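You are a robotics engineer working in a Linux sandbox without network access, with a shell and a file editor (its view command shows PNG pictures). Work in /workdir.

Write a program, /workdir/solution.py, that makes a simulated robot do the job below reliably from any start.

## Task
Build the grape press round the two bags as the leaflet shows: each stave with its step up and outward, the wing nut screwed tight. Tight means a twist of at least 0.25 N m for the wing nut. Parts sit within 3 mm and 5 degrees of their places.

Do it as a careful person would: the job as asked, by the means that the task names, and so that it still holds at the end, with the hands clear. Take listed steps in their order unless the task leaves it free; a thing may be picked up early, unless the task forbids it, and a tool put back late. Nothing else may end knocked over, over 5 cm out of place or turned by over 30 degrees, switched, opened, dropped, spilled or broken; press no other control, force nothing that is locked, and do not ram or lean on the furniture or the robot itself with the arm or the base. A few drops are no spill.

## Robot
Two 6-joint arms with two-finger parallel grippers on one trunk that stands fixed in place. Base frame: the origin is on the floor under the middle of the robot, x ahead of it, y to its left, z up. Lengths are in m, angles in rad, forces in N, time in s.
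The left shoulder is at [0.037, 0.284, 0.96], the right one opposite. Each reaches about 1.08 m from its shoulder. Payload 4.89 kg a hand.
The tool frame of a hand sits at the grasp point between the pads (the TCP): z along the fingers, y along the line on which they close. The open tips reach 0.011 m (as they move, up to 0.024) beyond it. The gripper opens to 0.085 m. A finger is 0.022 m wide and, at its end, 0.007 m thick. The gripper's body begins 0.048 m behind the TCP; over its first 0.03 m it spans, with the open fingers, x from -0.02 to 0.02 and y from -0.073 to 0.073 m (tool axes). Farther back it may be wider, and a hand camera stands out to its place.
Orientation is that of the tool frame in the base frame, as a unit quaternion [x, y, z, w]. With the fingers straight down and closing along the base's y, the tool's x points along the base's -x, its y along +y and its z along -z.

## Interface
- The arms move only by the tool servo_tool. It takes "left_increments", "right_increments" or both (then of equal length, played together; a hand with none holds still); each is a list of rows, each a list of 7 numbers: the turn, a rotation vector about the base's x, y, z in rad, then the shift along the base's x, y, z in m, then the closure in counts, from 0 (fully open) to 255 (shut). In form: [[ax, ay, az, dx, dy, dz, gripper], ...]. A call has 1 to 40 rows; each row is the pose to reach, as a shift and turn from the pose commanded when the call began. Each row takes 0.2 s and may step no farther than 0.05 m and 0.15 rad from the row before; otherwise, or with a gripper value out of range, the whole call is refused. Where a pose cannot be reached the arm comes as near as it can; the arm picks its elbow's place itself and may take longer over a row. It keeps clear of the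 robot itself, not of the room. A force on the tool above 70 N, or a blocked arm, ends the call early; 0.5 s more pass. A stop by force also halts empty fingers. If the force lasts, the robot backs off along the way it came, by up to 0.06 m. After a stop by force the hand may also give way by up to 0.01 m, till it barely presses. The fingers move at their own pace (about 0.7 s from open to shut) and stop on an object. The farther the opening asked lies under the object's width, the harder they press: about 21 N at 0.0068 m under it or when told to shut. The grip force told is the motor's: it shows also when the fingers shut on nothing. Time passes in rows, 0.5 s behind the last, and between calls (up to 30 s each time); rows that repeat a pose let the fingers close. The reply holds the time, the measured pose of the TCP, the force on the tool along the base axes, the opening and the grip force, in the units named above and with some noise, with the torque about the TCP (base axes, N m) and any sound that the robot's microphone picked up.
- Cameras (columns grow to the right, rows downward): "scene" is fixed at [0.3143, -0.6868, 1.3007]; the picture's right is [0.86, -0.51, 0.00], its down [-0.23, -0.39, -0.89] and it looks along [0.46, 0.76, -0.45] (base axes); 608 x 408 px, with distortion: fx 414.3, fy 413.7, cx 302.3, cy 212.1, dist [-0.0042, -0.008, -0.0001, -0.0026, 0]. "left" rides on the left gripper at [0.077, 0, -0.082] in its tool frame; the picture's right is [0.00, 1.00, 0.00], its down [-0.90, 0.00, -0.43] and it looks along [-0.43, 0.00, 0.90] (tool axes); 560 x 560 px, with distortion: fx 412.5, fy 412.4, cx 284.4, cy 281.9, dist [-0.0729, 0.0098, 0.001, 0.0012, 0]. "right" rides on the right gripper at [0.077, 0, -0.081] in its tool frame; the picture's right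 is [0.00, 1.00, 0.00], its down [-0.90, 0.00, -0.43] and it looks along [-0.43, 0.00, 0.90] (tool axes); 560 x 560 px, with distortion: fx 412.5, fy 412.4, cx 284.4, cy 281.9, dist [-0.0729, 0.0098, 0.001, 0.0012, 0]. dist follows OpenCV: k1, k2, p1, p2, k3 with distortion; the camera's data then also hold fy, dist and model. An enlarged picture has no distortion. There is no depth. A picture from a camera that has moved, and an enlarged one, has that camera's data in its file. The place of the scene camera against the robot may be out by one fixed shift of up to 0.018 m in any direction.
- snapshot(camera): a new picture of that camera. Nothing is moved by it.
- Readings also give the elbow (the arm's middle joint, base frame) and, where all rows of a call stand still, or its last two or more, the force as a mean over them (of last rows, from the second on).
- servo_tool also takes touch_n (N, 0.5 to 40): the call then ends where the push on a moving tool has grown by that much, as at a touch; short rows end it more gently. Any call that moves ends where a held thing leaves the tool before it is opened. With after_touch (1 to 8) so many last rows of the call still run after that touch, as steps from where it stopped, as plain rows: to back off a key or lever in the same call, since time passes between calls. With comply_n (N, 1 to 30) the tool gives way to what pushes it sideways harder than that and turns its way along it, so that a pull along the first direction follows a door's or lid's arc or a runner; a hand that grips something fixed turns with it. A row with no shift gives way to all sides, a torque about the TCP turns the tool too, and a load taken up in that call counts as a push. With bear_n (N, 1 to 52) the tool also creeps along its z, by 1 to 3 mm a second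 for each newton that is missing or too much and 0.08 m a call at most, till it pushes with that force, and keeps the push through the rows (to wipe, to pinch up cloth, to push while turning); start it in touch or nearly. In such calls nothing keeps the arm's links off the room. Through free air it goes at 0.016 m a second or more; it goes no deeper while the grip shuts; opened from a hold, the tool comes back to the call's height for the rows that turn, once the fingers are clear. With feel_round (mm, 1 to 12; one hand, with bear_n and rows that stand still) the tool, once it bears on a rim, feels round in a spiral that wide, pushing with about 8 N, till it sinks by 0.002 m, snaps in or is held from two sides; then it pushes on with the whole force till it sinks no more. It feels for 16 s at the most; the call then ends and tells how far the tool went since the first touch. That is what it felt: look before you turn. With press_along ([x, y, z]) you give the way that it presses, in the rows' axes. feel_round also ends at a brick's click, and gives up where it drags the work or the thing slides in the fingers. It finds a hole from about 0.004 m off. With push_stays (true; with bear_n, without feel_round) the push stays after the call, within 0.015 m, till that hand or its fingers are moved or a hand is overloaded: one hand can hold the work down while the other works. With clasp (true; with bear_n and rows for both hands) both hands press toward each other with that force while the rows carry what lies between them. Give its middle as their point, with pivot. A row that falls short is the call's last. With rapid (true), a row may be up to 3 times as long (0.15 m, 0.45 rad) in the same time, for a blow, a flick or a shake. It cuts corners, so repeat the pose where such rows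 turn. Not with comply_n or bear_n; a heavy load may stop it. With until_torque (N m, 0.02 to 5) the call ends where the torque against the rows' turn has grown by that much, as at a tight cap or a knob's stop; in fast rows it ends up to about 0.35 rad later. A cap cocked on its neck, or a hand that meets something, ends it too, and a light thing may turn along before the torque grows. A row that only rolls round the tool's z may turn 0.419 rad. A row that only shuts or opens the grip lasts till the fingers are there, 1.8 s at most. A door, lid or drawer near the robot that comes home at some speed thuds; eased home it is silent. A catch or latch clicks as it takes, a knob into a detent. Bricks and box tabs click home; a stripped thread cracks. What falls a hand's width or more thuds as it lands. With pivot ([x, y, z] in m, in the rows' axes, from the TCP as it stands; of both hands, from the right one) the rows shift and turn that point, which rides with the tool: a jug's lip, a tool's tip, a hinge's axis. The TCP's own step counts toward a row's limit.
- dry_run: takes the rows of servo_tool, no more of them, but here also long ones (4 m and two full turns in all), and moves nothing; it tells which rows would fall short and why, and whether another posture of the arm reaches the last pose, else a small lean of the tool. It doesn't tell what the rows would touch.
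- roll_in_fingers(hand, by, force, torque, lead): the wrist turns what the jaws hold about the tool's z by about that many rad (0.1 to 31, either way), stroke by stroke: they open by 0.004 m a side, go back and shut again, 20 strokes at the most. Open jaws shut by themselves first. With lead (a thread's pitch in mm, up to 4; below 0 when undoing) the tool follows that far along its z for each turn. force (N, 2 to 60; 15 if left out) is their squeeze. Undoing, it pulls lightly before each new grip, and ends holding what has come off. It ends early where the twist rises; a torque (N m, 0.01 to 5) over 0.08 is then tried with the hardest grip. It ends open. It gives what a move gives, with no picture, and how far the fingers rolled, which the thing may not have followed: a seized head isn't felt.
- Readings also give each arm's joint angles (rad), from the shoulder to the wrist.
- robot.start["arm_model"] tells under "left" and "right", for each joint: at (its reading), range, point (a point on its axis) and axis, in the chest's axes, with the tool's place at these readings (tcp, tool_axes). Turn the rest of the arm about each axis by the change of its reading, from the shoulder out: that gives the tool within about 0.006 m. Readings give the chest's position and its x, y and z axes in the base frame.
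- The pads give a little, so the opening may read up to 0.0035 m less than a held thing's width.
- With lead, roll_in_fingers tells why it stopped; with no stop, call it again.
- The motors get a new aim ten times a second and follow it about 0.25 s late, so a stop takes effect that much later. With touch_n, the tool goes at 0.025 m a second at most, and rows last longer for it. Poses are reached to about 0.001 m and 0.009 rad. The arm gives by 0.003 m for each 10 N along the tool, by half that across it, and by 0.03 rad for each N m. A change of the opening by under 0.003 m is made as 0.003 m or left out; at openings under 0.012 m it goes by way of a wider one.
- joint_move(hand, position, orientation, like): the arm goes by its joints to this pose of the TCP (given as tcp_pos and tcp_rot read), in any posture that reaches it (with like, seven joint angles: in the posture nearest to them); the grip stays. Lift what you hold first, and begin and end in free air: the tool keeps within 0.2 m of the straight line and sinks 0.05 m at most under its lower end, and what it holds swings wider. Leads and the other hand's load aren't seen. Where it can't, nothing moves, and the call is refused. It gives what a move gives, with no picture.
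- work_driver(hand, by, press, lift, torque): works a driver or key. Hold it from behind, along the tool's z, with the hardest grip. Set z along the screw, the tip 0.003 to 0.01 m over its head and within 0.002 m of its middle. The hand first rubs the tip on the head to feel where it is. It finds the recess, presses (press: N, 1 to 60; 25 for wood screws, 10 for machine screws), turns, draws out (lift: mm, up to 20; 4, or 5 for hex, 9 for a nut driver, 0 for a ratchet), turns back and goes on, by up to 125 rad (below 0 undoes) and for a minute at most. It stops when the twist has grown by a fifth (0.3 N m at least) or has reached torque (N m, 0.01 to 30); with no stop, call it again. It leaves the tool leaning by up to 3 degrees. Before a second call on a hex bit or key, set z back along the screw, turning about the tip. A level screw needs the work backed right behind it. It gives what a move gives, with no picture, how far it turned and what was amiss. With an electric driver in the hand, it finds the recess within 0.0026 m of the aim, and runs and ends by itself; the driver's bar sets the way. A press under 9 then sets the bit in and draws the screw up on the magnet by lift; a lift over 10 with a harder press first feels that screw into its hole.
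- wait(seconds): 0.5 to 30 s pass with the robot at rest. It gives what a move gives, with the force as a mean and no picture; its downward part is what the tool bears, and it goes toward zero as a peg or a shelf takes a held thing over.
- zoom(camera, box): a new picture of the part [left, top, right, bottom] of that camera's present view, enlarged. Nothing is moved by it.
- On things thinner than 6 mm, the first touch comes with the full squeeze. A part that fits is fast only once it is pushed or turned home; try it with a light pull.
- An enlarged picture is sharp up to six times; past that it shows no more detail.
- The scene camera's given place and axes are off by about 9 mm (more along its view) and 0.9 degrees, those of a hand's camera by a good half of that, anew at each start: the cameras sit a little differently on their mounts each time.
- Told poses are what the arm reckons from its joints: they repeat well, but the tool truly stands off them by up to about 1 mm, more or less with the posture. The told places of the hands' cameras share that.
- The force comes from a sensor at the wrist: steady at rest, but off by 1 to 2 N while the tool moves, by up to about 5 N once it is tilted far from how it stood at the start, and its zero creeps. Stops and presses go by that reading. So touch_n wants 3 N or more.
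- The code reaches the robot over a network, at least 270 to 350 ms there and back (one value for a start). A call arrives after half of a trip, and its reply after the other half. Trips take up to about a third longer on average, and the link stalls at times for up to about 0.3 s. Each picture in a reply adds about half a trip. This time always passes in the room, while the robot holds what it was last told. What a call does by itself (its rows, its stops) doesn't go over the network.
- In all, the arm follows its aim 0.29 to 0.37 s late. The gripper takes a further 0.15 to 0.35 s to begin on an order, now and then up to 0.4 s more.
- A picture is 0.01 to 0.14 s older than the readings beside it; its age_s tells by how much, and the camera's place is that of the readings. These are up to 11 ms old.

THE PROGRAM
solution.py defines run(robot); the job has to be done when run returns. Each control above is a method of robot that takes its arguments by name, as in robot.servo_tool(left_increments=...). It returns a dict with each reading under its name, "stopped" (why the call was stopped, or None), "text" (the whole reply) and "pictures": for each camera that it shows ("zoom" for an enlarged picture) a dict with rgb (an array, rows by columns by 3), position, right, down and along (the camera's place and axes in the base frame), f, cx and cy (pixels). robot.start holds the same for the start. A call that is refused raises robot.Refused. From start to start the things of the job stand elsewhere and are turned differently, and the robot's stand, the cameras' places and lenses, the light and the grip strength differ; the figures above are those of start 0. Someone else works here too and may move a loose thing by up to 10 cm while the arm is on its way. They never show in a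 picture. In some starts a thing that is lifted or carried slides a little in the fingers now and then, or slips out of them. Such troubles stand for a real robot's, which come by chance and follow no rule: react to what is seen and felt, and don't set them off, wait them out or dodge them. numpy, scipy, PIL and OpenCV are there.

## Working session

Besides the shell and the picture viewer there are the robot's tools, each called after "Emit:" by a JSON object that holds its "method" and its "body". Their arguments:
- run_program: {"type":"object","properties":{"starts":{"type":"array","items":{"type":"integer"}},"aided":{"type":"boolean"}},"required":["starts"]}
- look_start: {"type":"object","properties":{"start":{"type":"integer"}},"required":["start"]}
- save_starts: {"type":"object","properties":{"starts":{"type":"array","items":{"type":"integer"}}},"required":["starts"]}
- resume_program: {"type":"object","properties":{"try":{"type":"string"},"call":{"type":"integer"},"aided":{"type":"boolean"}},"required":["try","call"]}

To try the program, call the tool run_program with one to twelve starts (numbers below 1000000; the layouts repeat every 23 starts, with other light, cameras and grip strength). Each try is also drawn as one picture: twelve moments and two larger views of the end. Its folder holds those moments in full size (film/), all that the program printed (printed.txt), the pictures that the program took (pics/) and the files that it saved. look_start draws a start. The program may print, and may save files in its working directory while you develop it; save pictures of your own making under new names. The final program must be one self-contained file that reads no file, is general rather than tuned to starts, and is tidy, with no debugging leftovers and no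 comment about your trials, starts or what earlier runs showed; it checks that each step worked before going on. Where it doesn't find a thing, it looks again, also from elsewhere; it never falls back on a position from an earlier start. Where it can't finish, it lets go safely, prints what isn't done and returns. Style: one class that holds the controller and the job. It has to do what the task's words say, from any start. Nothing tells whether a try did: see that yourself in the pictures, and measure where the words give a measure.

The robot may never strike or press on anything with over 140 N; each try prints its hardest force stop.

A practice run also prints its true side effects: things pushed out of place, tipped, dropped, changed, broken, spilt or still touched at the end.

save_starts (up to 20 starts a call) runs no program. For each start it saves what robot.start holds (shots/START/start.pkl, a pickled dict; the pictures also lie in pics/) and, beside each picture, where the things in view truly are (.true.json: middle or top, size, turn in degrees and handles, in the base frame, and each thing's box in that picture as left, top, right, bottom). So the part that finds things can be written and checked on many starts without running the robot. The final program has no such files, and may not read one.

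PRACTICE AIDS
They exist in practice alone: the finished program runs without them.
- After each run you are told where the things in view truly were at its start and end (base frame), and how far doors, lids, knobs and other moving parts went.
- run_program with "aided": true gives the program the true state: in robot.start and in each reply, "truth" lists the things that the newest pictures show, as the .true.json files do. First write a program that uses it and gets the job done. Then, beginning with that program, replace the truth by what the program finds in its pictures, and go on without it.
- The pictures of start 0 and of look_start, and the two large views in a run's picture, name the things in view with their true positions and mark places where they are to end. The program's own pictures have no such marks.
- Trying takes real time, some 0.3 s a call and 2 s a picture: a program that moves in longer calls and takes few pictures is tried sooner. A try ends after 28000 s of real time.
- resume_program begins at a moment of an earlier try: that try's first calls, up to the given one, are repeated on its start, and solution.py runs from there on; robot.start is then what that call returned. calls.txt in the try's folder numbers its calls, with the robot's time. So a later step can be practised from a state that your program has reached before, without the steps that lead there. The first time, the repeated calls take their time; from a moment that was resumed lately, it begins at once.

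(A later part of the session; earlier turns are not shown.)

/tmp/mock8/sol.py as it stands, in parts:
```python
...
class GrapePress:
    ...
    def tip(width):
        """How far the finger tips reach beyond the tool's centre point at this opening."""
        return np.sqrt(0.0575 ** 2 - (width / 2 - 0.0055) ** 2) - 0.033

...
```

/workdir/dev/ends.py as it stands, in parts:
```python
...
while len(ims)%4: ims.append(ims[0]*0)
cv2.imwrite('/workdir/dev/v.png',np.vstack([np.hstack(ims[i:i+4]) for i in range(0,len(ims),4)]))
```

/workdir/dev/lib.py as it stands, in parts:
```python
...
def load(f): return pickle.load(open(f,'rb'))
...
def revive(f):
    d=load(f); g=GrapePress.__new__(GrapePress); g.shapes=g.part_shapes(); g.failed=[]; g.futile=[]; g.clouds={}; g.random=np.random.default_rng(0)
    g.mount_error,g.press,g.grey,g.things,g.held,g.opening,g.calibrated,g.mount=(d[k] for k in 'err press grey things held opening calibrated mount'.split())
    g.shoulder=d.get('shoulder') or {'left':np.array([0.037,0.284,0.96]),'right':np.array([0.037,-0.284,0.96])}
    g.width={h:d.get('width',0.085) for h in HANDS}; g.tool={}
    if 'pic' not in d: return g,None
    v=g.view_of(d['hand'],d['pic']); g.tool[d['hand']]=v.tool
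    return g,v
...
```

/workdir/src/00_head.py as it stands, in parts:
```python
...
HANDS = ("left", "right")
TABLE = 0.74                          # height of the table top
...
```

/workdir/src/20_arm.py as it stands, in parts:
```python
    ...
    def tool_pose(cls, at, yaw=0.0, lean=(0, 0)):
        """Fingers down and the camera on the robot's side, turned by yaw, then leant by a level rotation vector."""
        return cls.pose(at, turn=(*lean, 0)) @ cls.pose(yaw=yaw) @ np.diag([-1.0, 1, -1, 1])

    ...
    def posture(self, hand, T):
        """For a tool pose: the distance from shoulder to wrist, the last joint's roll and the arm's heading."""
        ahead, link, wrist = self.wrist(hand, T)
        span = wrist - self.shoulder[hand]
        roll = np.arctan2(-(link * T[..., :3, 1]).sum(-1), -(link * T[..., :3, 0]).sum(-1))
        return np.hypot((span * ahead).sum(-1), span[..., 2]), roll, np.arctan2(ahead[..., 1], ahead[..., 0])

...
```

Emit:
{"method": "run_program", "body": {"starts": [124,125,126,127,128,129,130,131,142,20,21,22]}}

```text
start 124: the program ran to its end; ended at 962 s after 366 calls; force stops 0; side effects: none; picture: runs/022_start124/film.png
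truly, at the start (base frame, m): grape bag middle [0.93, -0.147, 0.774], turned -142.0 degrees; grape bag middle [0.859, -0.3, 0.774], turned 123.0 degrees; basket stave middle [0.812, 0.359, 0.8], turned 179.0 degrees; basket stave middle [0.811, 0.323, 0.8], turned 179.0 degrees; basket stave middle [0.811, 0.287, 0.8], turned 179.0 degrees; basket stave middle [0.81, 0.251, 0.8], turned 179.0 degrees; basket stave middle [0.809, 0.215, 0.8], turned 179.0 degrees; basket stave middle [0.809, 0.179, 0.8], turned 179.0 degrees; basket stave middle [0.769, -0.101, 0.8], turned 2.0 degrees; basket stave middle [0.77, -0.137, 0.8], turned 2.0 degrees; basket stave middle [0.771, -0.173, 0.8], turned 2.0 degrees; basket stave middle [0.772, -0.209, 0.8], turned 2.0 degrees; basket stave middle [0.773, -0.245, 0.8], turned 2.0 degrees; basket stave middle [0.774, -0.281, 0.8], turned 2.0 degrees; iron hoop middle [0.948, 0.344, 0.748], turned -86.0 degrees; half round board middle [0.664, -0.009, 0.754], turned -70.0 degrees
truly, at the end (base frame, m): grape bag middle [0.821, 0.049, 0.808], turned -90.0 degrees; grape bag middle [0.76, 0.05, 0.808], turned 89.0 degrees; basket stave middle [0.76, 0.103, 0.828], turned -150.0 degrees; basket stave middle [0.79, 0.111, 0.828], turned 180.0 degrees; basket stave middle [0.821, 0.103, 0.828], turned 150.0 degrees; basket stave middle [0.843, 0.08, 0.828], turned 120.0 degrees; basket stave middle [0.851, 0.05, 0.828], turned 90.0 degrees; basket stave middle [0.82, -0.003, 0.828], turned 30.0 degrees; basket stave middle [0.79, -0.01, 0.828], turned 0.0 degrees; basket stave middle [0.843, 0.019, 0.828], turned 60.0 degrees; basket stave middle [0.737, 0.08, 0.828], turned -120.0 degrees; basket stave middle [0.729, 0.05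, 0.828], turned -90.0 degrees; basket stave middle [0.738, 0.019, 0.828], turned -60.0 degrees; basket stave middle [0.76, -0.003, 0.828], turned -31.0 degrees; iron hoop middle [0.791, 0.051, 0.867], turned -90.0 degrees; half round board middle [0.82, 0.049, 0.856], turned -91.0 degrees
The press is built and the wing nut is tight.

start 125: the program ran to its end; ended at 1001 s after 385 calls; force stops 0; side effects: none; picture: runs/022_start125/film.png
truly, at the start (base frame, m): grape bag middle [0.985, -0.163, 0.774], turned 175.0 degrees; grape bag middle [0.99, 0.034, 0.774], turned -98.0 degrees; basket stave middle [0.826, 0.408, 0.8], turned 169.0 degrees; basket stave middle [0.819, 0.373, 0.8], turned 169.0 degrees; basket stave middle [0.812, 0.337, 0.8], turned 169.0 degrees; basket stave middle [0.805, 0.302, 0.8], turned 169.0 degrees; basket stave middle [0.797, 0.267, 0.8], turned 169.0 degrees; basket stave middle [0.79, 0.231, 0.8], turned 169.0 degrees; basket stave middle [0.833, -0.062, 0.8], turned 5.0 degrees; basket stave middle [0.836, -0.097, 0.8], turned 5.0 degrees; basket stave middle [0.839, -0.133, 0.8], turned 5.0 degrees; basket stave middle [0.842, -0.169, 0.8], turned 5.0 degrees; basket stave middle [0.846, -0.205, 0.8], turned 5.0 degrees; basket stave middle [0.849, -0.241, 0.8], turned 5.0 degrees; iron hoop middle [0.95, 0.236, 0.748], turned -80.0 degrees; half round board middle [0.746, -0.171, 0.754], turned -78.0 degrees
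truly, at the end (base frame, m): grape bag middle [0.821, 0.099, 0.808], turned -90.0 degrees; grape bag middle [0.76, 0.1, 0.808], turned 90.0 degrees; basket stave middle [0.76, 0.152, 0.828], turned -150.0 degrees; basket stave middle [0.79, 0.16, 0.828], turned -180.0 degrees; basket stave middle [0.82, 0.153, 0.828], turned 151.0 degrees; basket stave middle [0.843, 0.131, 0.828], turned 121.0 degrees; basket stave middle [0.851, 0.1, 0.828], turned 90.0 degrees; basket stave middle [0.843, 0.069, 0.828], turned 60.0 degrees; basket stave middle [0.79, 0.039, 0.828], turned 0.0 degrees; basket stave middle [0.821, 0.047, 0.828], turned 30.0 degrees; basket stave middle [0.737, 0.13, 0.828], turned -121.0 degrees; basket stave middle [0.729, 0.1, 0.828], turned -90.0 degrees; basket stave middle [0.737, 0.07, 0.828], turned -60.0 degrees; basket stave middle [0.759, 0.047, 0.828], turned -30.0 degrees; iron hoop middle [0.79, 0.098, 0.867], turned 90.0 degrees; half round board middle [0.821, 0.1, 0.856], turned -91.0 degrees
The press is built and the wing nut is tight.

start 126: the program ran to its end; ended at 879 s after 344 calls; force stops 0; side effects: none; picture: runs/022_start126/film.png
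truly, at the start (base frame, m): grape bag middle [0.986, -0.067, 0.774], turned -67.0 degrees; grape bag middle [0.907, -0.305, 0.774], turned -76.0 degrees; basket stave middle [0.813, 0.402, 0.8], turned 177.0 degrees; basket stave middle [0.811, 0.366, 0.8], turned 177.0 degrees; basket stave middle [0.81, 0.33, 0.8], turned 177.0 degrees; basket stave middle [0.808, 0.294, 0.8], turned 177.0 degrees; basket stave middle [0.806, 0.258, 0.8], turned 177.0 degrees; basket stave middle [0.804, 0.223, 0.8], turned 177.0 degrees; basket stave middle [0.79, -0.089, 0.8], turned 0.0 degrees; basket stave middle [0.79, -0.125, 0.8], turned 0.0 degrees; basket stave middle [0.791, -0.161, 0.8], turned 0.0 degrees; basket stave middle [0.791, -0.197, 0.8], turned 0.0 degrees; basket stave middle [0.791, -0.233, 0.8], turned 0.0 degrees; basket stave middle [0.792, -0.269, 0.8], turned 0.0 degrees; iron hoop middle [1.032, 0.315, 0.748], turned -22.0 degrees; half round board middle [0.708, -0.17, 0.754], turned 84.0 degrees
truly, at the end (base frame, m): grape bag middle [0.76, 0.05, 0.808], turned 90.0 degrees; grape bag middle [0.82, 0.049, 0.808], turned -90.0 degrees; basket stave middle [0.737, 0.08, 0.828], turned -120.0 degrees; basket stave middle [0.76, 0.103, 0.828], turned -150.0 degrees; basket stave middle [0.79, 0.111, 0.828], turned -180.0 degrees; basket stave middle [0.82, 0.103, 0.828], turned 150.0 degrees; basket stave middle [0.842, 0.081, 0.828], turned 120.0 degrees; basket stave middle [0.851, 0.05, 0.828], turned 90.0 degrees; basket stave middle [0.79, -0.011, 0.828], turned 0.0 degrees; basket stave middle [0.821, -0.003, 0.828], turned 30.0 degrees; basket stave middle [0.843, 0.019, 0.828], turned 60.0 degrees; basket stave middle [0.729, 0.05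, 0.828], turned -90.0 degrees; basket stave middle [0.737, 0.02, 0.828], turned -60.0 degrees; basket stave middle [0.76, -0.003, 0.828], turned -30.0 degrees; iron hoop middle [0.789, 0.05, 0.867], turned -90.0 degrees; half round board middle [0.821, 0.05, 0.856], turned -90.0 degrees
The press is built and the wing nut is tight.

start 127: the program ran to its end; ended at 979 s after 377 calls; force stops 0; side effects: none; picture: runs/022_start127/film.png
truly, at the start (base frame, m): grape bag middle [0.869, -0.095, 0.774], turned -160.0 degrees; grape bag middle [0.848, -0.434, 0.774], turned -38.0 degrees; basket stave middle [0.751, 0.409, 0.8], turned 180.0 degrees; basket stave middle [0.751, 0.373, 0.8], turned 180.0 degrees; basket stave middle [0.751, 0.337, 0.8], turned 180.0 degrees; basket stave middle [0.75, 0.301, 0.8], turned 180.0 degrees; basket stave middle [0.75, 0.265, 0.8], turned 180.0 degrees; basket stave middle [0.75, 0.229, 0.8], turned 180.0 degrees; basket stave middle [0.665, -0.042, 0.8], turned 14.0 degrees; basket stave middle [0.673, -0.077, 0.8], turned 14.0 degrees; basket stave middle [0.682, -0.112, 0.8], turned 14.0 degrees; basket stave middle [0.69, -0.147, 0.8], turned 14.0 degrees; basket stave middle [0.699, -0.182, 0.8], turned 14.0 degrees; basket stave middle [0.707, -0.217, 0.8], turned 14.0 degrees; iron hoop middle [0.908, 0.397, 0.748], turned -176.0 degrees; half round board middle [0.859, -0.245, 0.754], turned 177.0 degrees
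truly, at the end (base frame, m): grape bag middle [0.819, 0.049, 0.808], turned -90.0 degrees; grape bag middle [0.76, 0.05, 0.808], turned 90.0 degrees; basket stave middle [0.729, 0.05, 0.828], turned -90.0 degrees; basket stave middle [0.737, 0.081, 0.828], turned -120.0 degrees; basket stave middle [0.76, 0.103, 0.828], turned -150.0 degrees; basket stave middle [0.79, 0.111, 0.828], turned 180.0 degrees; basket stave middle [0.82, 0.103, 0.828], turned 150.0 degrees; basket stave middle [0.843, 0.08, 0.828], turned 119.0 degrees; basket stave middle [0.79, -0.011, 0.828], turned 0.0 degrees; basket stave middle [0.851, 0.05, 0.828], turned 90.0 degrees; basket stave middle [0.821, -0.003, 0.828], turned 30.0 degrees; basket stave middle [0.843, 0.019, 0.828], turned 60.0 degrees; basket stave middle [0.737, 0.019, 0.828], turned -60.0 degrees; basket stave middle [0.759, -0.003, 0.828], turned -30.0 degrees; iron hoop middle [0.79, 0.05, 0.867], turned 90.0 degrees; half round board middle [0.821, 0.05, 0.856], turned -90.0 degrees
The press is built and the wing nut is tight.

start 128: the program ran to its end; ended at 996 s after 392 calls; force stops 0; side effects: none; picture: runs/022_start128/film.png
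truly, at the start (base frame, m): grape bag middle [0.938, -0.056, 0.774], turned 135.0 degrees; grape bag middle [0.903, -0.346, 0.774], turned -96.0 degrees; basket stave middle [0.75, 0.421, 0.8], turned 155.0 degrees; basket stave middle [0.735, 0.389, 0.8], turned 155.0 degrees; basket stave middle [0.72, 0.356, 0.8], turned 155.0 degrees; basket stave middle [0.704, 0.323, 0.8], turned 155.0 degrees; basket stave middle [0.689, 0.291, 0.8], turned 155.0 degrees; basket stave middle [0.674, 0.258, 0.8], turned 155.0 degrees; basket stave middle [0.818, -0.075, 0.8], turned -13.0 degrees; basket stave middle [0.81, -0.11, 0.8], turned -13.0 degrees; basket stave middle [0.802, -0.145, 0.8], turned -13.0 degrees; basket stave middle [0.795, -0.18, 0.8], turned -13.0 degrees; basket stave middle [0.787, -0.215, 0.8], turned -13.0 degrees; basket stave middle [0.779, -0.25, 0.8], turned -13.0 degrees; iron hoop middle [0.997, 0.384, 0.748], turned 0.0 degrees; half round board middle [0.805, -0.451, 0.754], turned 104.0 degrees
truly, at the end (base frame, m): grape bag middle [0.76, 0.051, 0.808], turned 91.0 degrees; grape bag middle [0.821, 0.05, 0.808], turned -90.0 degrees; basket stave middle [0.737, 0.08, 0.828], turned -120.0 degrees; basket stave middle [0.759, 0.103, 0.828], turned -150.0 degrees; basket stave middle [0.79, 0.111, 0.828], turned -180.0 degrees; basket stave middle [0.821, 0.102, 0.828], turned 150.0 degrees; basket stave middle [0.843, 0.08, 0.828], turned 120.0 degrees; basket stave middle [0.851, 0.05, 0.828], turned 90.0 degrees; basket stave middle [0.79, -0.011, 0.828], turned 0.0 degrees; basket stave middle [0.82, -0.003, 0.828], turned 30.0 degrees; basket stave middle [0.843, 0.019, 0.828], turned 60.0 degrees; basket stave middle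 [0.729, 0.05, 0.828], turned -90.0 degrees; basket stave middle [0.737, 0.02, 0.828], turned -60.0 degrees; basket stave middle [0.759, -0.003, 0.828], turned -30.0 degrees; iron hoop middle [0.79, 0.049, 0.867], turned -90.0 degrees; half round board middle [0.759, 0.05, 0.856], turned 90.0 degrees
The press is built and the wing nut is tight.

start 129: the program ran to its end; ended at 1598 s after 580 calls; force stops 0; side effects: none; picture: runs/022_start129/film.png
truly, at the start (base frame, m): grape bag middle [0.73, -0.11, 0.774], turned 90.0 degrees; grape bag middle [0.97, -0.24, 0.774], turned 172.0 degrees; basket stave middle [0.793, 0.547, 0.8], turned 171.0 degrees; basket stave middle [0.787, 0.512, 0.8], turned 171.0 degrees; basket stave middle [0.781, 0.476, 0.8], turned 171.0 degrees; basket stave middle [0.776, 0.44, 0.8], turned 171.0 degrees; basket stave middle [0.77, 0.405, 0.8], turned 171.0 degrees; basket stave middle [0.764, 0.369, 0.8], turned 171.0 degrees; basket stave middle [0.791, 0.013, 0.8], turned 2.0 degrees; basket stave middle [0.792, -0.023, 0.8], turned 2.0 degrees; basket stave middle [0.794, -0.059, 0.8], turned 2.0 degrees; basket stave middle [0.795, -0.094, 0.8], turned 2.0 degrees; basket stave middle [0.797, -0.13, 0.8], turned 2.0 degrees; basket stave middle [0.798, -0.166, 0.8], turned 2.0 degrees; iron hoop middle [0.994, 0.424, 0.748], turned -93.0 degrees; half round board middle [0.68, 0.245, 0.754], turned -85.0 degrees
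truly, at the end (base frame, m): grape bag middle [0.761, 0.147, 0.808], turned 89.0 degrees; grape bag middle [0.82, 0.15, 0.808], turned -91.0 degrees; basket stave middle [0.759, 0.203, 0.828], turned -151.0 degrees; basket stave middle [0.79, 0.211, 0.828], turned 180.0 degrees; basket stave middle [0.759, 0.097, 0.828], turned -30.0 degrees; basket stave middle [0.821, 0.203, 0.828], turned 150.0 degrees; basket stave middle [0.843, 0.18, 0.828], turned 120.0 degrees; basket stave middle [0.851, 0.15, 0.828], turned 90.0 degrees; basket stave middle [0.79, 0.089, 0.828], turned 0.0 degrees; basket stave middle [0.82, 0.097, 0.828], turned 30.0 degrees; basket stave middle [0.842, 0.119, 0.828], turned 60.0 degrees; basket stave middle [0.737, 0.181, 0.828], turned -121.0 degrees; basket stave middle [0.729, 0.15, 0.828], turned -90.0 degrees; basket stave middle [0.737, 0.119, 0.828], turned -60.0 degrees; iron hoop middle [0.789, 0.15, 0.867], turned -91.0 degrees; half round board middle [0.821, 0.15, 0.856], turned -90.0 degrees
The press is built and the wing nut is tight.

start 130: the program ran to its end; ended at 903 s after 335 calls; force stops 0; side effects: none; picture: runs/022_start130/film.png
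truly, at the start (base frame, m): grape bag middle [0.937, 0.092, 0.774], turned 21.0 degrees; grape bag middle [0.908, -0.052, 0.774], turned -80.0 degrees; basket stave middle [0.779, 0.492, 0.8], turned 179.0 degrees; basket stave middle [0.778, 0.456, 0.8], turned 179.0 degrees; basket stave middle [0.778, 0.42, 0.8], turned 179.0 degrees; basket stave middle [0.777, 0.384, 0.8], turned 179.0 degrees; basket stave middle [0.777, 0.348, 0.8], turned 179.0 degrees; basket stave middle [0.776, 0.312, 0.8], turned 179.0 degrees; basket stave middle [0.651, 0.086, 0.8], turned 7.0 degrees; basket stave middle [0.655, 0.05, 0.8], turned 7.0 degrees; basket stave middle [0.659, 0.014, 0.8], turned 7.0 degrees; basket stave middle [0.664, -0.021, 0.8], turned 7.0 degrees; basket stave middle [0.668, -0.057, 0.8], turned 7.0 degrees; basket stave middle [0.673, -0.093, 0.8], turned 7.0 degrees; iron hoop middle [0.967, 0.459, 0.748], turned 130.0 degrees; half round board middle [0.8, -0.206, 0.754], turned 155.0 degrees
truly, at the end (base frame, m): grape bag middle [0.821, 0.151, 0.808], turned -91.0 degrees; grape bag middle [0.759, 0.15, 0.808], turned 89.0 degrees; basket stave middle [0.737, 0.18, 0.828], turned -121.0 degrees; basket stave middle [0.76, 0.202, 0.828], turned -150.0 degrees; basket stave middle [0.79, 0.211, 0.828], turned -180.0 degrees; basket stave middle [0.82, 0.203, 0.828], turned 150.0 degrees; basket stave middle [0.842, 0.18, 0.828], turned 120.0 degrees; basket stave middle [0.851, 0.15, 0.828], turned 90.0 degrees; basket stave middle [0.79, 0.089, 0.828], turned 0.0 degrees; basket stave middle [0.82, 0.097, 0.828], turned 30.0 degrees; basket stave middle [0.843, 0.119, 0.828], turned 60.0 degrees; basket stave middle [0.729, 0.15,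 0.828], turned -90.0 degrees; basket stave middle [0.737, 0.12, 0.828], turned -60.0 degrees; basket stave middle [0.759, 0.097, 0.828], turned -30.0 degrees; iron hoop middle [0.79, 0.149, 0.867], turned -90.0 degrees; half round board middle [0.758, 0.15, 0.856], turned 90.0 degrees
The press is built and the wing nut is tight.

start 131: the program ran to its end; ended at 1194 s after 465 calls; force stops 0; side effects: none; picture: runs/022_start131/film.png
truly, at the start (base frame, m): grape bag middle [0.948, -0.124, 0.774], turned 37.0 degrees; grape bag middle [0.797, -0.403, 0.774], turned -101.0 degrees; basket stave middle [0.726, 0.358, 0.8], turned -161.0 degrees; basket stave middle [0.738, 0.324, 0.8], turned -161.0 degrees; basket stave middle [0.75, 0.29, 0.8], turned -161.0 degrees; basket stave middle [0.761, 0.256, 0.8], turned -161.0 degrees; basket stave middle [0.773, 0.222, 0.8], turned -161.0 degrees; basket stave middle [0.784, 0.187, 0.8], turned -161.0 degrees; basket stave middle [0.849, -0.091, 0.8], turned -1.0 degrees; basket stave middle [0.848, -0.127, 0.8], turned -1.0 degrees; basket stave middle [0.847, -0.163, 0.8], turned -1.0 degrees; basket stave middle [0.846, -0.199, 0.8], turned -1.0 degrees; basket stave middle [0.845, -0.235, 0.8], turned -1.0 degrees; basket stave middle [0.845, -0.271, 0.8], turned -1.0 degrees; iron hoop middle [0.933, 0.233, 0.748], turned -3.0 degrees; half round board middle [0.713, -0.33, 0.754], turned 87.0 degrees
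truly, at the end (base frame, m): grape bag middle [0.759, 0.0, 0.808], turned 90.0 degrees; grape bag middle [0.82, -0.001, 0.808], turned -90.0 degrees; basket stave middle [0.729, 0.0, 0.828], turned -90.0 degrees; basket stave middle [0.737, 0.03, 0.828], turned -120.0 degrees; basket stave middle [0.759, 0.053, 0.828], turned -150.0 degrees; basket stave middle [0.79, 0.061, 0.828], turned 180.0 degrees; basket stave middle [0.82, 0.053, 0.828], turned 150.0 degrees; basket stave middle [0.842, 0.03, 0.828], turned 120.0 degrees; basket stave middle [0.79, -0.061, 0.828], turned 0.0 degrees; basket stave middle [0.821, -0.053, 0.828], turned 30.0 degrees; basket stave middle [0.843, -0.031, 0.828], turned 60.0 degrees; basket stave middle [0.851, 0.0, 0.828], turned 90.0 degrees; basket stave middle [0.737, -0.031, 0.828], turned -60.0 degrees; basket stave middle [0.759, -0.053, 0.828], turned -30.0 degrees; iron hoop middle [0.79, 0.001, 0.867], turned -90.0 degrees; half round board middle [0.759, 0.0, 0.856], turned 90.0 degrees
The press is built and the wing nut is tight.

start 142: the program ran to its end; ended at 895 s after 336 calls; force stops 0; side effects: none; picture: runs/022_start142/film.png
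truly, at the start (base frame, m): grape bag middle [0.893, -0.19, 0.774], turned 150.0 degrees; grape bag middle [0.827, -0.329, 0.774], turned 52.0 degrees; basket stave middle [0.835, 0.494, 0.8], turned 154.0 degrees; basket stave middle [0.819, 0.462, 0.8], turned 154.0 degrees; basket stave middle [0.803, 0.43, 0.8], turned 154.0 degrees; basket stave middle [0.787, 0.397, 0.8], turned 154.0 degrees; basket stave middle [0.771, 0.365, 0.8], turned 154.0 degrees; basket stave middle [0.755, 0.333, 0.8], turned 154.0 degrees; basket stave middle [0.709, -0.074, 0.8], turned 10.0 degrees; basket stave middle [0.715, -0.109, 0.8], turned 10.0 degrees; basket stave middle [0.721, -0.145, 0.8], turned 10.0 degrees; basket stave middle [0.727, -0.18, 0.8], turned 10.0 degrees; basket stave middle [0.733, -0.216, 0.8], turned 10.0 degrees; basket stave middle [0.739, -0.251, 0.8], turned 10.0 degrees; iron hoop middle [1.064, 0.399, 0.748], turned 158.0 degrees; half round board middle [0.884, -0.002, 0.754], turned -88.0 degrees
truly, at the end (base frame, m): grape bag middle [0.82, 0.1, 0.808], turned -89.0 degrees; grape bag middle [0.76, 0.099, 0.808], turned 90.0 degrees; basket stave middle [0.737, 0.13, 0.828], turned -120.0 degrees; basket stave middle [0.759, 0.153, 0.828], turned -150.0 degrees; basket stave middle [0.79, 0.161, 0.828], turned 180.0 degrees; basket stave middle [0.82, 0.153, 0.828], turned 150.0 degrees; basket stave middle [0.843, 0.13, 0.828], turned 120.0 degrees; basket stave middle [0.851, 0.1, 0.828], turned 90.0 degrees; basket stave middle [0.79, 0.039, 0.828], turned 0.0 degrees; basket stave middle [0.843, 0.07, 0.828], turned 60.0 degrees; basket stave middle [0.729, 0.1, 0.828], turned -90.0 degrees; basket stave middle [0.82, 0.047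, 0.828], turned 29.0 degrees; basket stave middle [0.737, 0.07, 0.828], turned -60.0 degrees; basket stave middle [0.759, 0.047, 0.828], turned -30.0 degrees; iron hoop middle [0.79, 0.101, 0.867], turned 90.0 degrees; half round board middle [0.821, 0.1, 0.856], turned -90.0 degrees
The press is built and the wing nut is tight.

start 20: the program ran to its end; ended at 903 s after 349 calls; force stops 0; side effects: none; picture: runs/022_start20/film.png
truly, at the start (base frame, m): grape bag middle [0.935, -0.169, 0.774], turned -22.0 degrees; grape bag middle [0.932, -0.054, 0.774], turned 67.0 degrees; basket stave middle [0.775, 0.451, 0.8], turned 179.0 degrees; basket stave middle [0.774, 0.415, 0.8], turned 179.0 degrees; basket stave middle [0.774, 0.379, 0.8], turned 179.0 degrees; basket stave middle [0.773, 0.343, 0.8], turned 179.0 degrees; basket stave middle [0.773, 0.307, 0.8], turned 179.0 degrees; basket stave middle [0.772, 0.271, 0.8], turned 179.0 degrees; basket stave middle [0.757, -0.125, 0.8], turned 10.0 degrees; basket stave middle [0.763, -0.16, 0.8], turned 10.0 degrees; basket stave middle [0.77, -0.196, 0.8], turned 10.0 degrees; basket stave middle [0.776, -0.231, 0.8], turned 10.0 degrees; basket stave middle [0.783, -0.267, 0.8], turned 10.0 degrees; basket stave middle [0.789, -0.302, 0.8], turned 10.0 degrees; iron hoop middle [0.919, 0.38, 0.748], turned -80.0 degrees; half round board middle [0.674, -0.095, 0.754], turned -84.0 degrees
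truly, at the end (base frame, m): grape bag middle [0.761, 0.05, 0.808], turned 90.0 degrees; grape bag middle [0.82, 0.05, 0.808], turned -91.0 degrees; basket stave middle [0.737, 0.08, 0.828], turned -120.0 degrees; basket stave middle [0.759, 0.103, 0.828], turned -150.0 degrees; basket stave middle [0.79, 0.11, 0.828], turned 180.0 degrees; basket stave middle [0.821, 0.103, 0.828], turned 150.0 degrees; basket stave middle [0.843, 0.081, 0.828], turned 120.0 degrees; basket stave middle [0.851, 0.05, 0.828], turned 90.0 degrees; basket stave middle [0.79, -0.011, 0.828], turned 0.0 degrees; basket stave middle [0.82, -0.003, 0.828], turned 30.0 degrees; basket stave middle [0.843, 0.019, 0.828], turned 60.0 degrees; basket stave middle [0.73, 0.05, 0.828], turned -90.0 degrees; basket stave middle [0.737, 0.02, 0.828], turned -59.0 degrees; basket stave middle [0.759, -0.003, 0.828], turned -30.0 degrees; iron hoop middle [0.79, 0.051, 0.867], turned -90.0 degrees; half round board middle [0.82, 0.05, 0.856], turned -91.0 degrees
The press is built and the wing nut is tight.

start 21: the program ran to its end; ended at 1445 s after 624 calls; force stops 1, the hardest at 77 N; side effects: none; picture: runs/022_start21/film.png
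truly, at the start (base frame, m): grape bag middle [0.946, -0.159, 0.774], turned -141.0 degrees; grape bag middle [0.952, -0.324, 0.774], turned 16.0 degrees; basket stave middle [0.796, 0.229, 0.8], turned 158.0 degrees; basket stave middle [0.783, 0.195, 0.8], turned 158.0 degrees; basket stave middle [0.77, 0.162, 0.8], turned 158.0 degrees; basket stave middle [0.756, 0.129, 0.8], turned 158.0 degrees; basket stave middle [0.743, 0.095, 0.8], turned 158.0 degrees; basket stave middle [0.73, 0.062, 0.8], turned 158.0 degrees; basket stave middle [0.835, -0.213, 0.8], turned -4.0 degrees; basket stave middle [0.832, -0.249, 0.8], turned -4.0 degrees; basket stave middle [0.83, -0.285, 0.8], turned -4.0 degrees; basket stave middle [0.827, -0.321, 0.8], turned -4.0 degrees; basket stave middle [0.825, -0.357, 0.8], turned -4.0 degrees; basket stave middle [0.822, -0.393, 0.8], turned -4.0 degrees; iron hoop middle [0.94, 0.111, 0.748], turned -10.0 degrees; half round board middle [0.737, -0.234, 0.754], turned 72.0 degrees
truly, at the end (base frame, m): grape bag middle [0.87, -0.051, 0.808], turned -88.0 degrees; grape bag middle [0.811, -0.051, 0.808], turned 90.0 degrees; basket stave middle [0.787, -0.02, 0.828], turned -120.0 degrees; basket stave middle [0.81, 0.003, 0.828], turned -150.0 degrees; basket stave middle [0.84, 0.011, 0.828], turned -180.0 degrees; basket stave middle [0.87, 0.003, 0.828], turned 150.0 degrees; basket stave middle [0.893, -0.019, 0.828], turned 120.0 degrees; basket stave middle [0.84, -0.111, 0.828], turned 0.0 degrees; basket stave middle [0.87, -0.103, 0.828], turned 30.0 degrees; basket stave middle [0.893, -0.081, 0.828], turned 61.0 degrees; basket stave middle [0.901, -0.05, 0.828], turned 90.0 degrees; basket stave middle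 [0.779, -0.05, 0.828], turned -90.0 degrees; basket stave middle [0.787, -0.08, 0.828], turned -60.0 degrees; basket stave middle [0.809, -0.103, 0.828], turned -30.0 degrees; iron hoop middle [0.84, -0.049, 0.867], turned -90.0 degrees; half round board middle [0.81, -0.05, 0.856], turned 90.0 degrees
Not done: tightening the wing nut

start 22: the program ran to its end; ended at 911 s after 344 calls; force stops 0; side effects: none; picture: runs/022_start22/film.png
truly, at the start (base frame, m): grape bag middle [0.991, -0.2, 0.774], turned 115.0 degrees; grape bag middle [0.84, -0.187, 0.774], turned -103.0 degrees; basket stave middle [0.762, 0.476, 0.8], turned -172.0 degrees; basket stave middle [0.767, 0.44, 0.8], turned -172.0 degrees; basket stave middle [0.772, 0.405, 0.8], turned -172.0 degrees; basket stave middle [0.776, 0.369, 0.8], turned -172.0 degrees; basket stave middle [0.781, 0.333, 0.8], turned -172.0 degrees; basket stave middle [0.786, 0.298, 0.8], turned -172.0 degrees; basket stave middle [0.77, -0.016, 0.8], turned 0.0 degrees; basket stave middle [0.77, -0.052, 0.8], turned 0.0 degrees; basket stave middle [0.77, -0.088, 0.8], turned 0.0 degrees; basket stave middle [0.77, -0.124, 0.8], turned 0.0 degrees; basket stave middle [0.77, -0.16, 0.8], turned 0.0 degrees; basket stave middle [0.77, -0.196, 0.8], turned 0.0 degrees; iron hoop middle [0.909, 0.411, 0.748], turned 98.0 degrees; half round board middle [0.886, -0.015, 0.754], turned 80.0 degrees
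truly, at the end (base frame, m): grape bag middle [0.76, 0.15, 0.808], turned 90.0 degrees; grape bag middle [0.82, 0.151, 0.808], turned -90.0 degrees; basket stave middle [0.737, 0.181, 0.828], turned -121.0 degrees; basket stave middle [0.759, 0.203, 0.828], turned -150.0 degrees; basket stave middle [0.79, 0.211, 0.828], turned 180.0 degrees; basket stave middle [0.821, 0.203, 0.828], turned 150.0 degrees; basket stave middle [0.843, 0.18, 0.828], turned 120.0 degrees; basket stave middle [0.843, 0.119, 0.828], turned 60.0 degrees; basket stave middle [0.79, 0.089, 0.828], turned 0.0 degrees; basket stave middle [0.82, 0.097, 0.828], turned 30.0 degrees; basket stave middle [0.851, 0.15, 0.828], turned 90.0 degrees; basket stave middle [0.729, 0.15, 0.828], turned -90.0 degrees; basket stave middle [0.737, 0.119, 0.828], turned -60.0 degrees; basket stave middle [0.76, 0.097, 0.828], turned -30.0 degrees; iron hoop middle [0.79, 0.149, 0.867], turned -90.0 degrees; half round board middle [0.759, 0.15, 0.856], turned 90.0 degrees
The press is built and the wing nut is tight.
```

```bash
cd /workdir; cat runs/022_start21/printed.txt | tail -3; wc -l runs/022_start21/calls.txt; sed -n '296,345p' runs/022_start21/calls.txt | cut -c1-170; grep -n -i "force\|stop" runs/022_start21/calls.txt | tail -5 | cut -c1-250; ls runs/022_start21/pics | tail -130 | grep png | tr '\n' ' '
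```

```text
Not done: tightening the wing nut
624 runs/022_start21/calls.txt
296 808.2 s snapshot
297 810.9 s servo_tool
298 811.2 s snapshot
299 814.3 s servo_tool
300 814.6 s snapshot
301 848.5 s servo_tool
302 852.3 s servo_tool
303 852.6 s snapshot
304 858.0 s servo_tool
305 859.6 s servo_tool
306 862.9 s servo_tool
307 866.6 s servo_tool
308 868.7 s servo_tool
309 869.0 s snapshot
310 869.5 s snapshot
311 872.1 s servo_tool
312 872.4 s snapshot
313 872.9 s snapshot
314 876.4 s servo_tool
315 879.4 s servo_tool
316 879.7 s snapshot
317 882.8 s servo_tool
318 883.1 s snapshot
319 885.8 s servo_tool
320 886.1 s snapshot
321 888.8 s servo_tool
322 889.2 s snapshot
323 892.3 s servo_tool
324 892.6 s snapshot
325 917.0 s servo_tool
326 920.8 s servo_tool
327 921.1 s snapshot
328 927.1 s servo_tool
329 928.9 s servo_tool
330 931.3 s servo_tool
331 933.7 s servo_tool
332 934.0 s snapshot
333 938.4 s servo_tool
334 938.7 s snapshot
335 941.9 s servo_tool
336 945.4 s servo_tool
337 945.7 s snapshot
338 950.8 s servo_tool
339 953.7 s servo_tool
340 954.0 s snapshot
341 957.8 s servo_tool
342 960.1 s servo_tool
343 964.3 s servo_tool
344 967.8 s servo_tool
345 968.2 s snapshot
421_left.png 423_left.png 426_left.png 428_left.png 433_left.png 435_left.png 441_left.png 445_left.png 449_left.png 453_left.png 457_left.png 461_left.png 465_left.png 469_left.png 473_left.png 478_left.png 482_left.png 486_left.png 490_left.png 494_left.png 498_left.png 502_left.png 506_left.png 510_left.png 514_left.png 519_left.png 523_left.png 527_left.png 531_left.png 535_left.png 539_left.png 543_left.png 547_left.png 551_left.png 555_left.png 560_left.png 564_left.png 568_left.png 572_left.png 576_left.png 580_left.png 584_left.png 588_left.png 592_left.png 596_left.png 600_left.png 605_left.png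 609_left.png 613_left.png 617_left.png 621_left.png 625_left.png 629_left.png 633_left.png 637_left.png 641_left.png 645_left.png 649_left.png 654_left.png 658_left.png 662_left.png 666_left.png 670_left.png 674_left.png 678_left.png 
```

View /workdir/runs/022_start21/film.png

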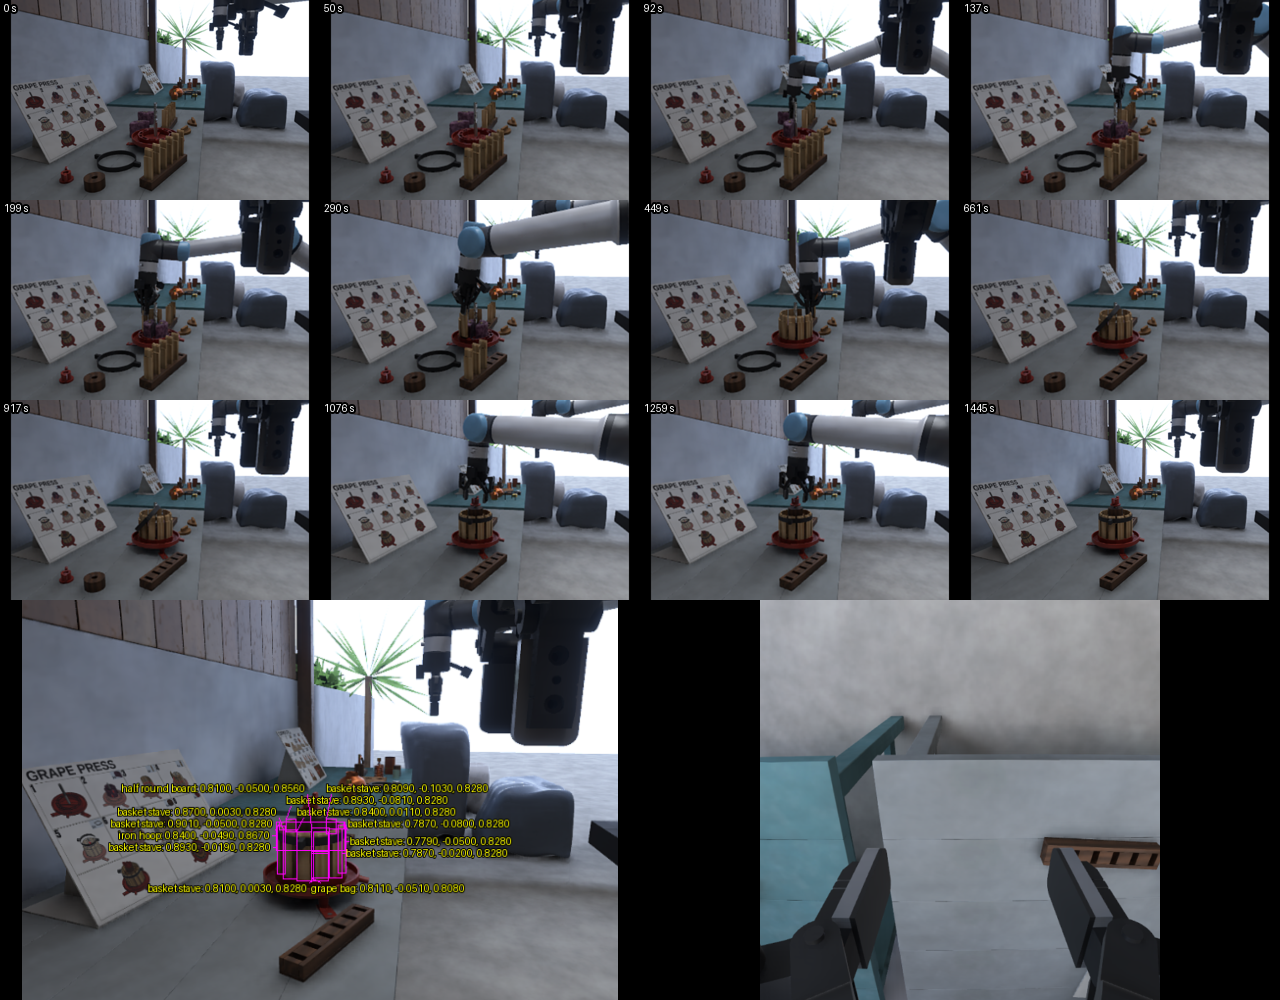

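```bash
cd /workdir/dev; cat > mp.py <<'E'
# mp.py RUN_S n n ... : the program's plain pictures by file number
import sys,glob,cv2,numpy as np
d='/workdir/runs/'+sys.argv[1].replace('_','_start'); ims=[]
for n in sys.argv[2:]:
    f=glob.glob(d+'/pics/%03d_*.png'%int(n))[0]; im=cv2.resize(cv2.imread(f),(320,320),interpolation=cv2.INTER_AREA); cv2.putText(im,f.split('/')[-1][:-4],(5,20),0,0.6,(255,255,255),2); ims.append(im)
while len(ims)%4: ims.append(ims[0]*0)
cv2.imwrite('/workdir/dev/v.png',np.vstack([np.hstack(ims[i:i+4]) for i in range(0,len(ims),4)]))
E
python3 - <<'E'
import glob,json
for f in sorted(glob.glob('/workdir/runs/022_start21/pics/*.json')):
    n=int(f.split('/')[-1][:3])
    if 255<n<460:
        d=json.load(open(f)); print(f.split('/')[-1][:5],[round(x*100) for x in d['position']],end='; ')
print(d.keys())
E
cat > /tmp/r.py <<'E'
from lib import *
g,_=revive(sorted(glob.glob('/workdir/runs/021_start117/s*.pkl'))[0]); print(g.shoulder)
for x,y in((.79,-.05),(.79,.15),(.84,-.05),(.84,.05),(.84,.15),(.84,0),(.89,.05),(.89,-.05),(.89,0.15)):
    print(x,y,[(h,round(float(g.posture(h,g.tool_pose((x,y,TABLE+0.17+0.007+g.tip(0.028))))[0]),3)) for h in HANDS])
E
PYTHONPATH=.:$PYTHONPATH python3 /tmp/r.py
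```

```text
257_l [87, 12, 101]; 259_l [80, 1, 104]; 261_l [96, -2, 107]; 265_r [91, 10, 106]; 267_r [74, 5, 104]; 269_r [83, -6, 102]; 271_r [81, -20, 104]; 273_r [99, -14, 106]; 277_l [69, 56, 121]; 278_r [69, -38, 121]; 280_l [69, 24, 121]; 281_r [69, -7, 121]; 284_l [102, 22, 106]; 286_l [84, 26, 104]; 288_l [87, 12, 101]; 290_l [80, 1, 104]; 292_l [96, -2, 107]; 296_r [89, 10, 105]; 298_r [70, 4, 104]; 300_r [80, -6, 103]; 302_r [78, -20, 104]; 304_r [97, -14, 105]; 308_l [61, 48, 121]; 309_r [61, -46, 121]; 311_l [61, 16, 121]; 312_r [61, -15, 121]; 315_l [102, 22, 106]; 317_l [85, 26, 104]; 319_l [87, 12, 101]; 321_l [79, 1, 104]; 323_l [96, -2, 107]; 327_r [89, 11, 106]; 329_r [71, 6, 104]; 331_r [81, -5, 102]; 333_r [78, -19, 104]; 335_r [97, -13, 105]; 339_r [92, 9, 106]; 341_r [75, 5, 104]; 343_r [83, -6, 102]; 345_r [81, -20, 104]; 347_r [99, -14, 106]; 351_l [78, 15, 98]; 357_l [65, 52, 121]; 358_r [65, -42, 121]; 360_l [65, 20, 121]; 361_r [65, -11, 121]; 364_r [90, 9, 106]; 366_r [71, 4, 104]; 368_r [81, -6, 102]; 370_r [79, -20, 104]; 372_r [98, -15, 105]; 376_l [93, 6, 107]; 381_l [84, 6, 110]; 383_l [84, 6, 102]; 386_l [84, 6, 104]; 389_r [63, -40, 91]; 395_r [78, -5, 107]; 397_r [78, -5, 100]; 400_r [78, -5, 100]; 402_r [68, -22, 92]; 407_r [77, -10, 107]; 409_r [75, -5, 100]; 412_r [75, -5, 100]; 416_l [86, 31, 91]; 421_l [78, 1, 106]; 423_l [76, 0, 102]; 426_l [76, 0, 101]; 428_l [98, 35, 87]; 433_l [74, 1, 102]; 435_l [74, 1, 98]; 441_l [82, -12, 102]; 445_l [82, -12, 103]; 449_l [81, -12, 103]; 453_l [81, -12, 103]; 457_l [81, -12, 103]; dict_keys(['position', 'right', 'down', 'along', 'f', 'cx', 'cy', 'fy', 'dist', 'model', 'age_s'])
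{'left': array([0.0601, 0.42  , 0.96  ]), 'right': array([ 0.0601, -0.42  ,  0.96  ])}
0.79 -0.05 [('left', 0.79), ('right', 0.742)]
0.79 0.15 [('left', 0.703), ('right', 0.846)]
0.84 -0.05 [('left', 0.831), ('right', 0.785)]
0.84 0.05 [('left', 0.785), ('right', 0.831)]
0.84 0.15 [('left', 0.748), ('right', 0.885)]
0.84 0 [('left', 0.807), ('right', 0.807)]
0.89 0.05 [('left', 0.829), ('right', 0.873)]
0.89 -0.05 [('left', 0.873), ('right', 0.829)]
0.89 0.15 [('left', 0.794), ('right', 0.925)]
```

```bash
cd /workdir/dev; ls ../runs/022_start21/film; python3 - <<'E'
import glob,json
for f in sorted(glob.glob('/workdir/runs/022_start21/pics/*.json')):
    n=int(f.split('/')[-1][:3])
    if 195<n<257:
        d=json.load(open(f)); print(f.split('/')[-1][:5],[round(x*100) for x in d['position']],end='; ')
import cv2,numpy as np
fs=sorted(glob.glob('/workdir/runs/022_start21/film/*.png'))
cv2.imwrite('/workdir/dev/v.png',np.hstack([cv2.resize(cv2.imread(fs[k])[170:370,200:440],None,fx=1.75,fy=1.75,interpolation=cv2.INTER_CUBIC) for k in (6,7,8)]))
E
grep -v "servo_tool$\|snapshot$" ../runs/022_start21/calls.txt | head
```

```text
00_0s.png
01_50s.png
02_92s.png
03_137s.png
04_199s.png
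05_290s.png
06_449s.png
07_661s.png
08_917s.png
09_1076s.png
10_1259s.png
11_1445s.png
201_r [79, 4, 113]; 203_r [78, 2, 100]; 206_r [78, 2, 102]; 209_r [76, -35, 100]; 214_r [81, -5, 113]; 217_r [75, -2, 100]; 221_r [76, -2, 102]; 223_r [74, -39, 98]; 228_r [72, -7, 112]; 231_r [74, -6, 99]; 234_r [74, -6, 101]; 236_r [90, 12, 95]; 245_l [65, 52, 121]; 246_r [65, -42, 121]; 248_l [65, 20, 121]; 249_r [65, -11, 121]; 252_l [102, 22, 106]; 254_l [85, 26, 104]; 
```

View /workdir/dev/v.png

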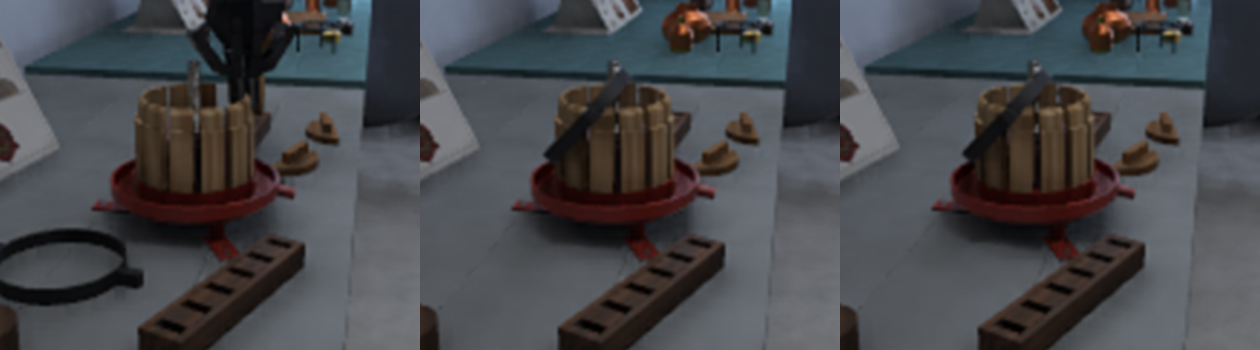

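```bash
cd /workdir/dev; rm -f v.png; python3 mp.py 022_21 236 257 269 351 376 381 435 441; grep -n snapshot ../runs/022_start21/calls.txt | awk '{print $1}' | cut -d: -f1 | sed -n '68,80p' | tr '\n' ' '; ls ../runs/022_start21/pics/*.png | grep -n 236_; sed -n '205,232p' ../runs/022_start21/calls.txt | tr '\n' ';'
```

```text
205 206 208 209 212 214 216 218 220 223 225 227 229 70:../runs/022_start21/pics/236_right.png
205 510.8 s snapshot;206 511.4 s snapshot;207 513.9 s servo_tool;208 514.2 s snapshot;209 514.7 s snapshot;210 518.6 s servo_tool;211 521.8 s servo_tool;212 522.1 s snapshot;213 525.2 s servo_tool;214 525.5 s snapshot;215 528.3 s servo_tool;216 528.6 s snapshot;217 531.3 s servo_tool;218 531.6 s snapshot;219 534.7 s servo_tool;220 535.0 s snapshot;221 560.3 s servo_tool;222 564.4 s servo_tool;223 564.8 s snapshot;224 567.9 s servo_tool;225 568.2 s snapshot;226 570.9 s servo_tool;227 571.2 s snapshot;228 573.9 s servo_tool;229 574.2 s snapshot;230 577.4 s servo_tool;231 577.7 s snapshot;232 608.7 s servo_tool;
```

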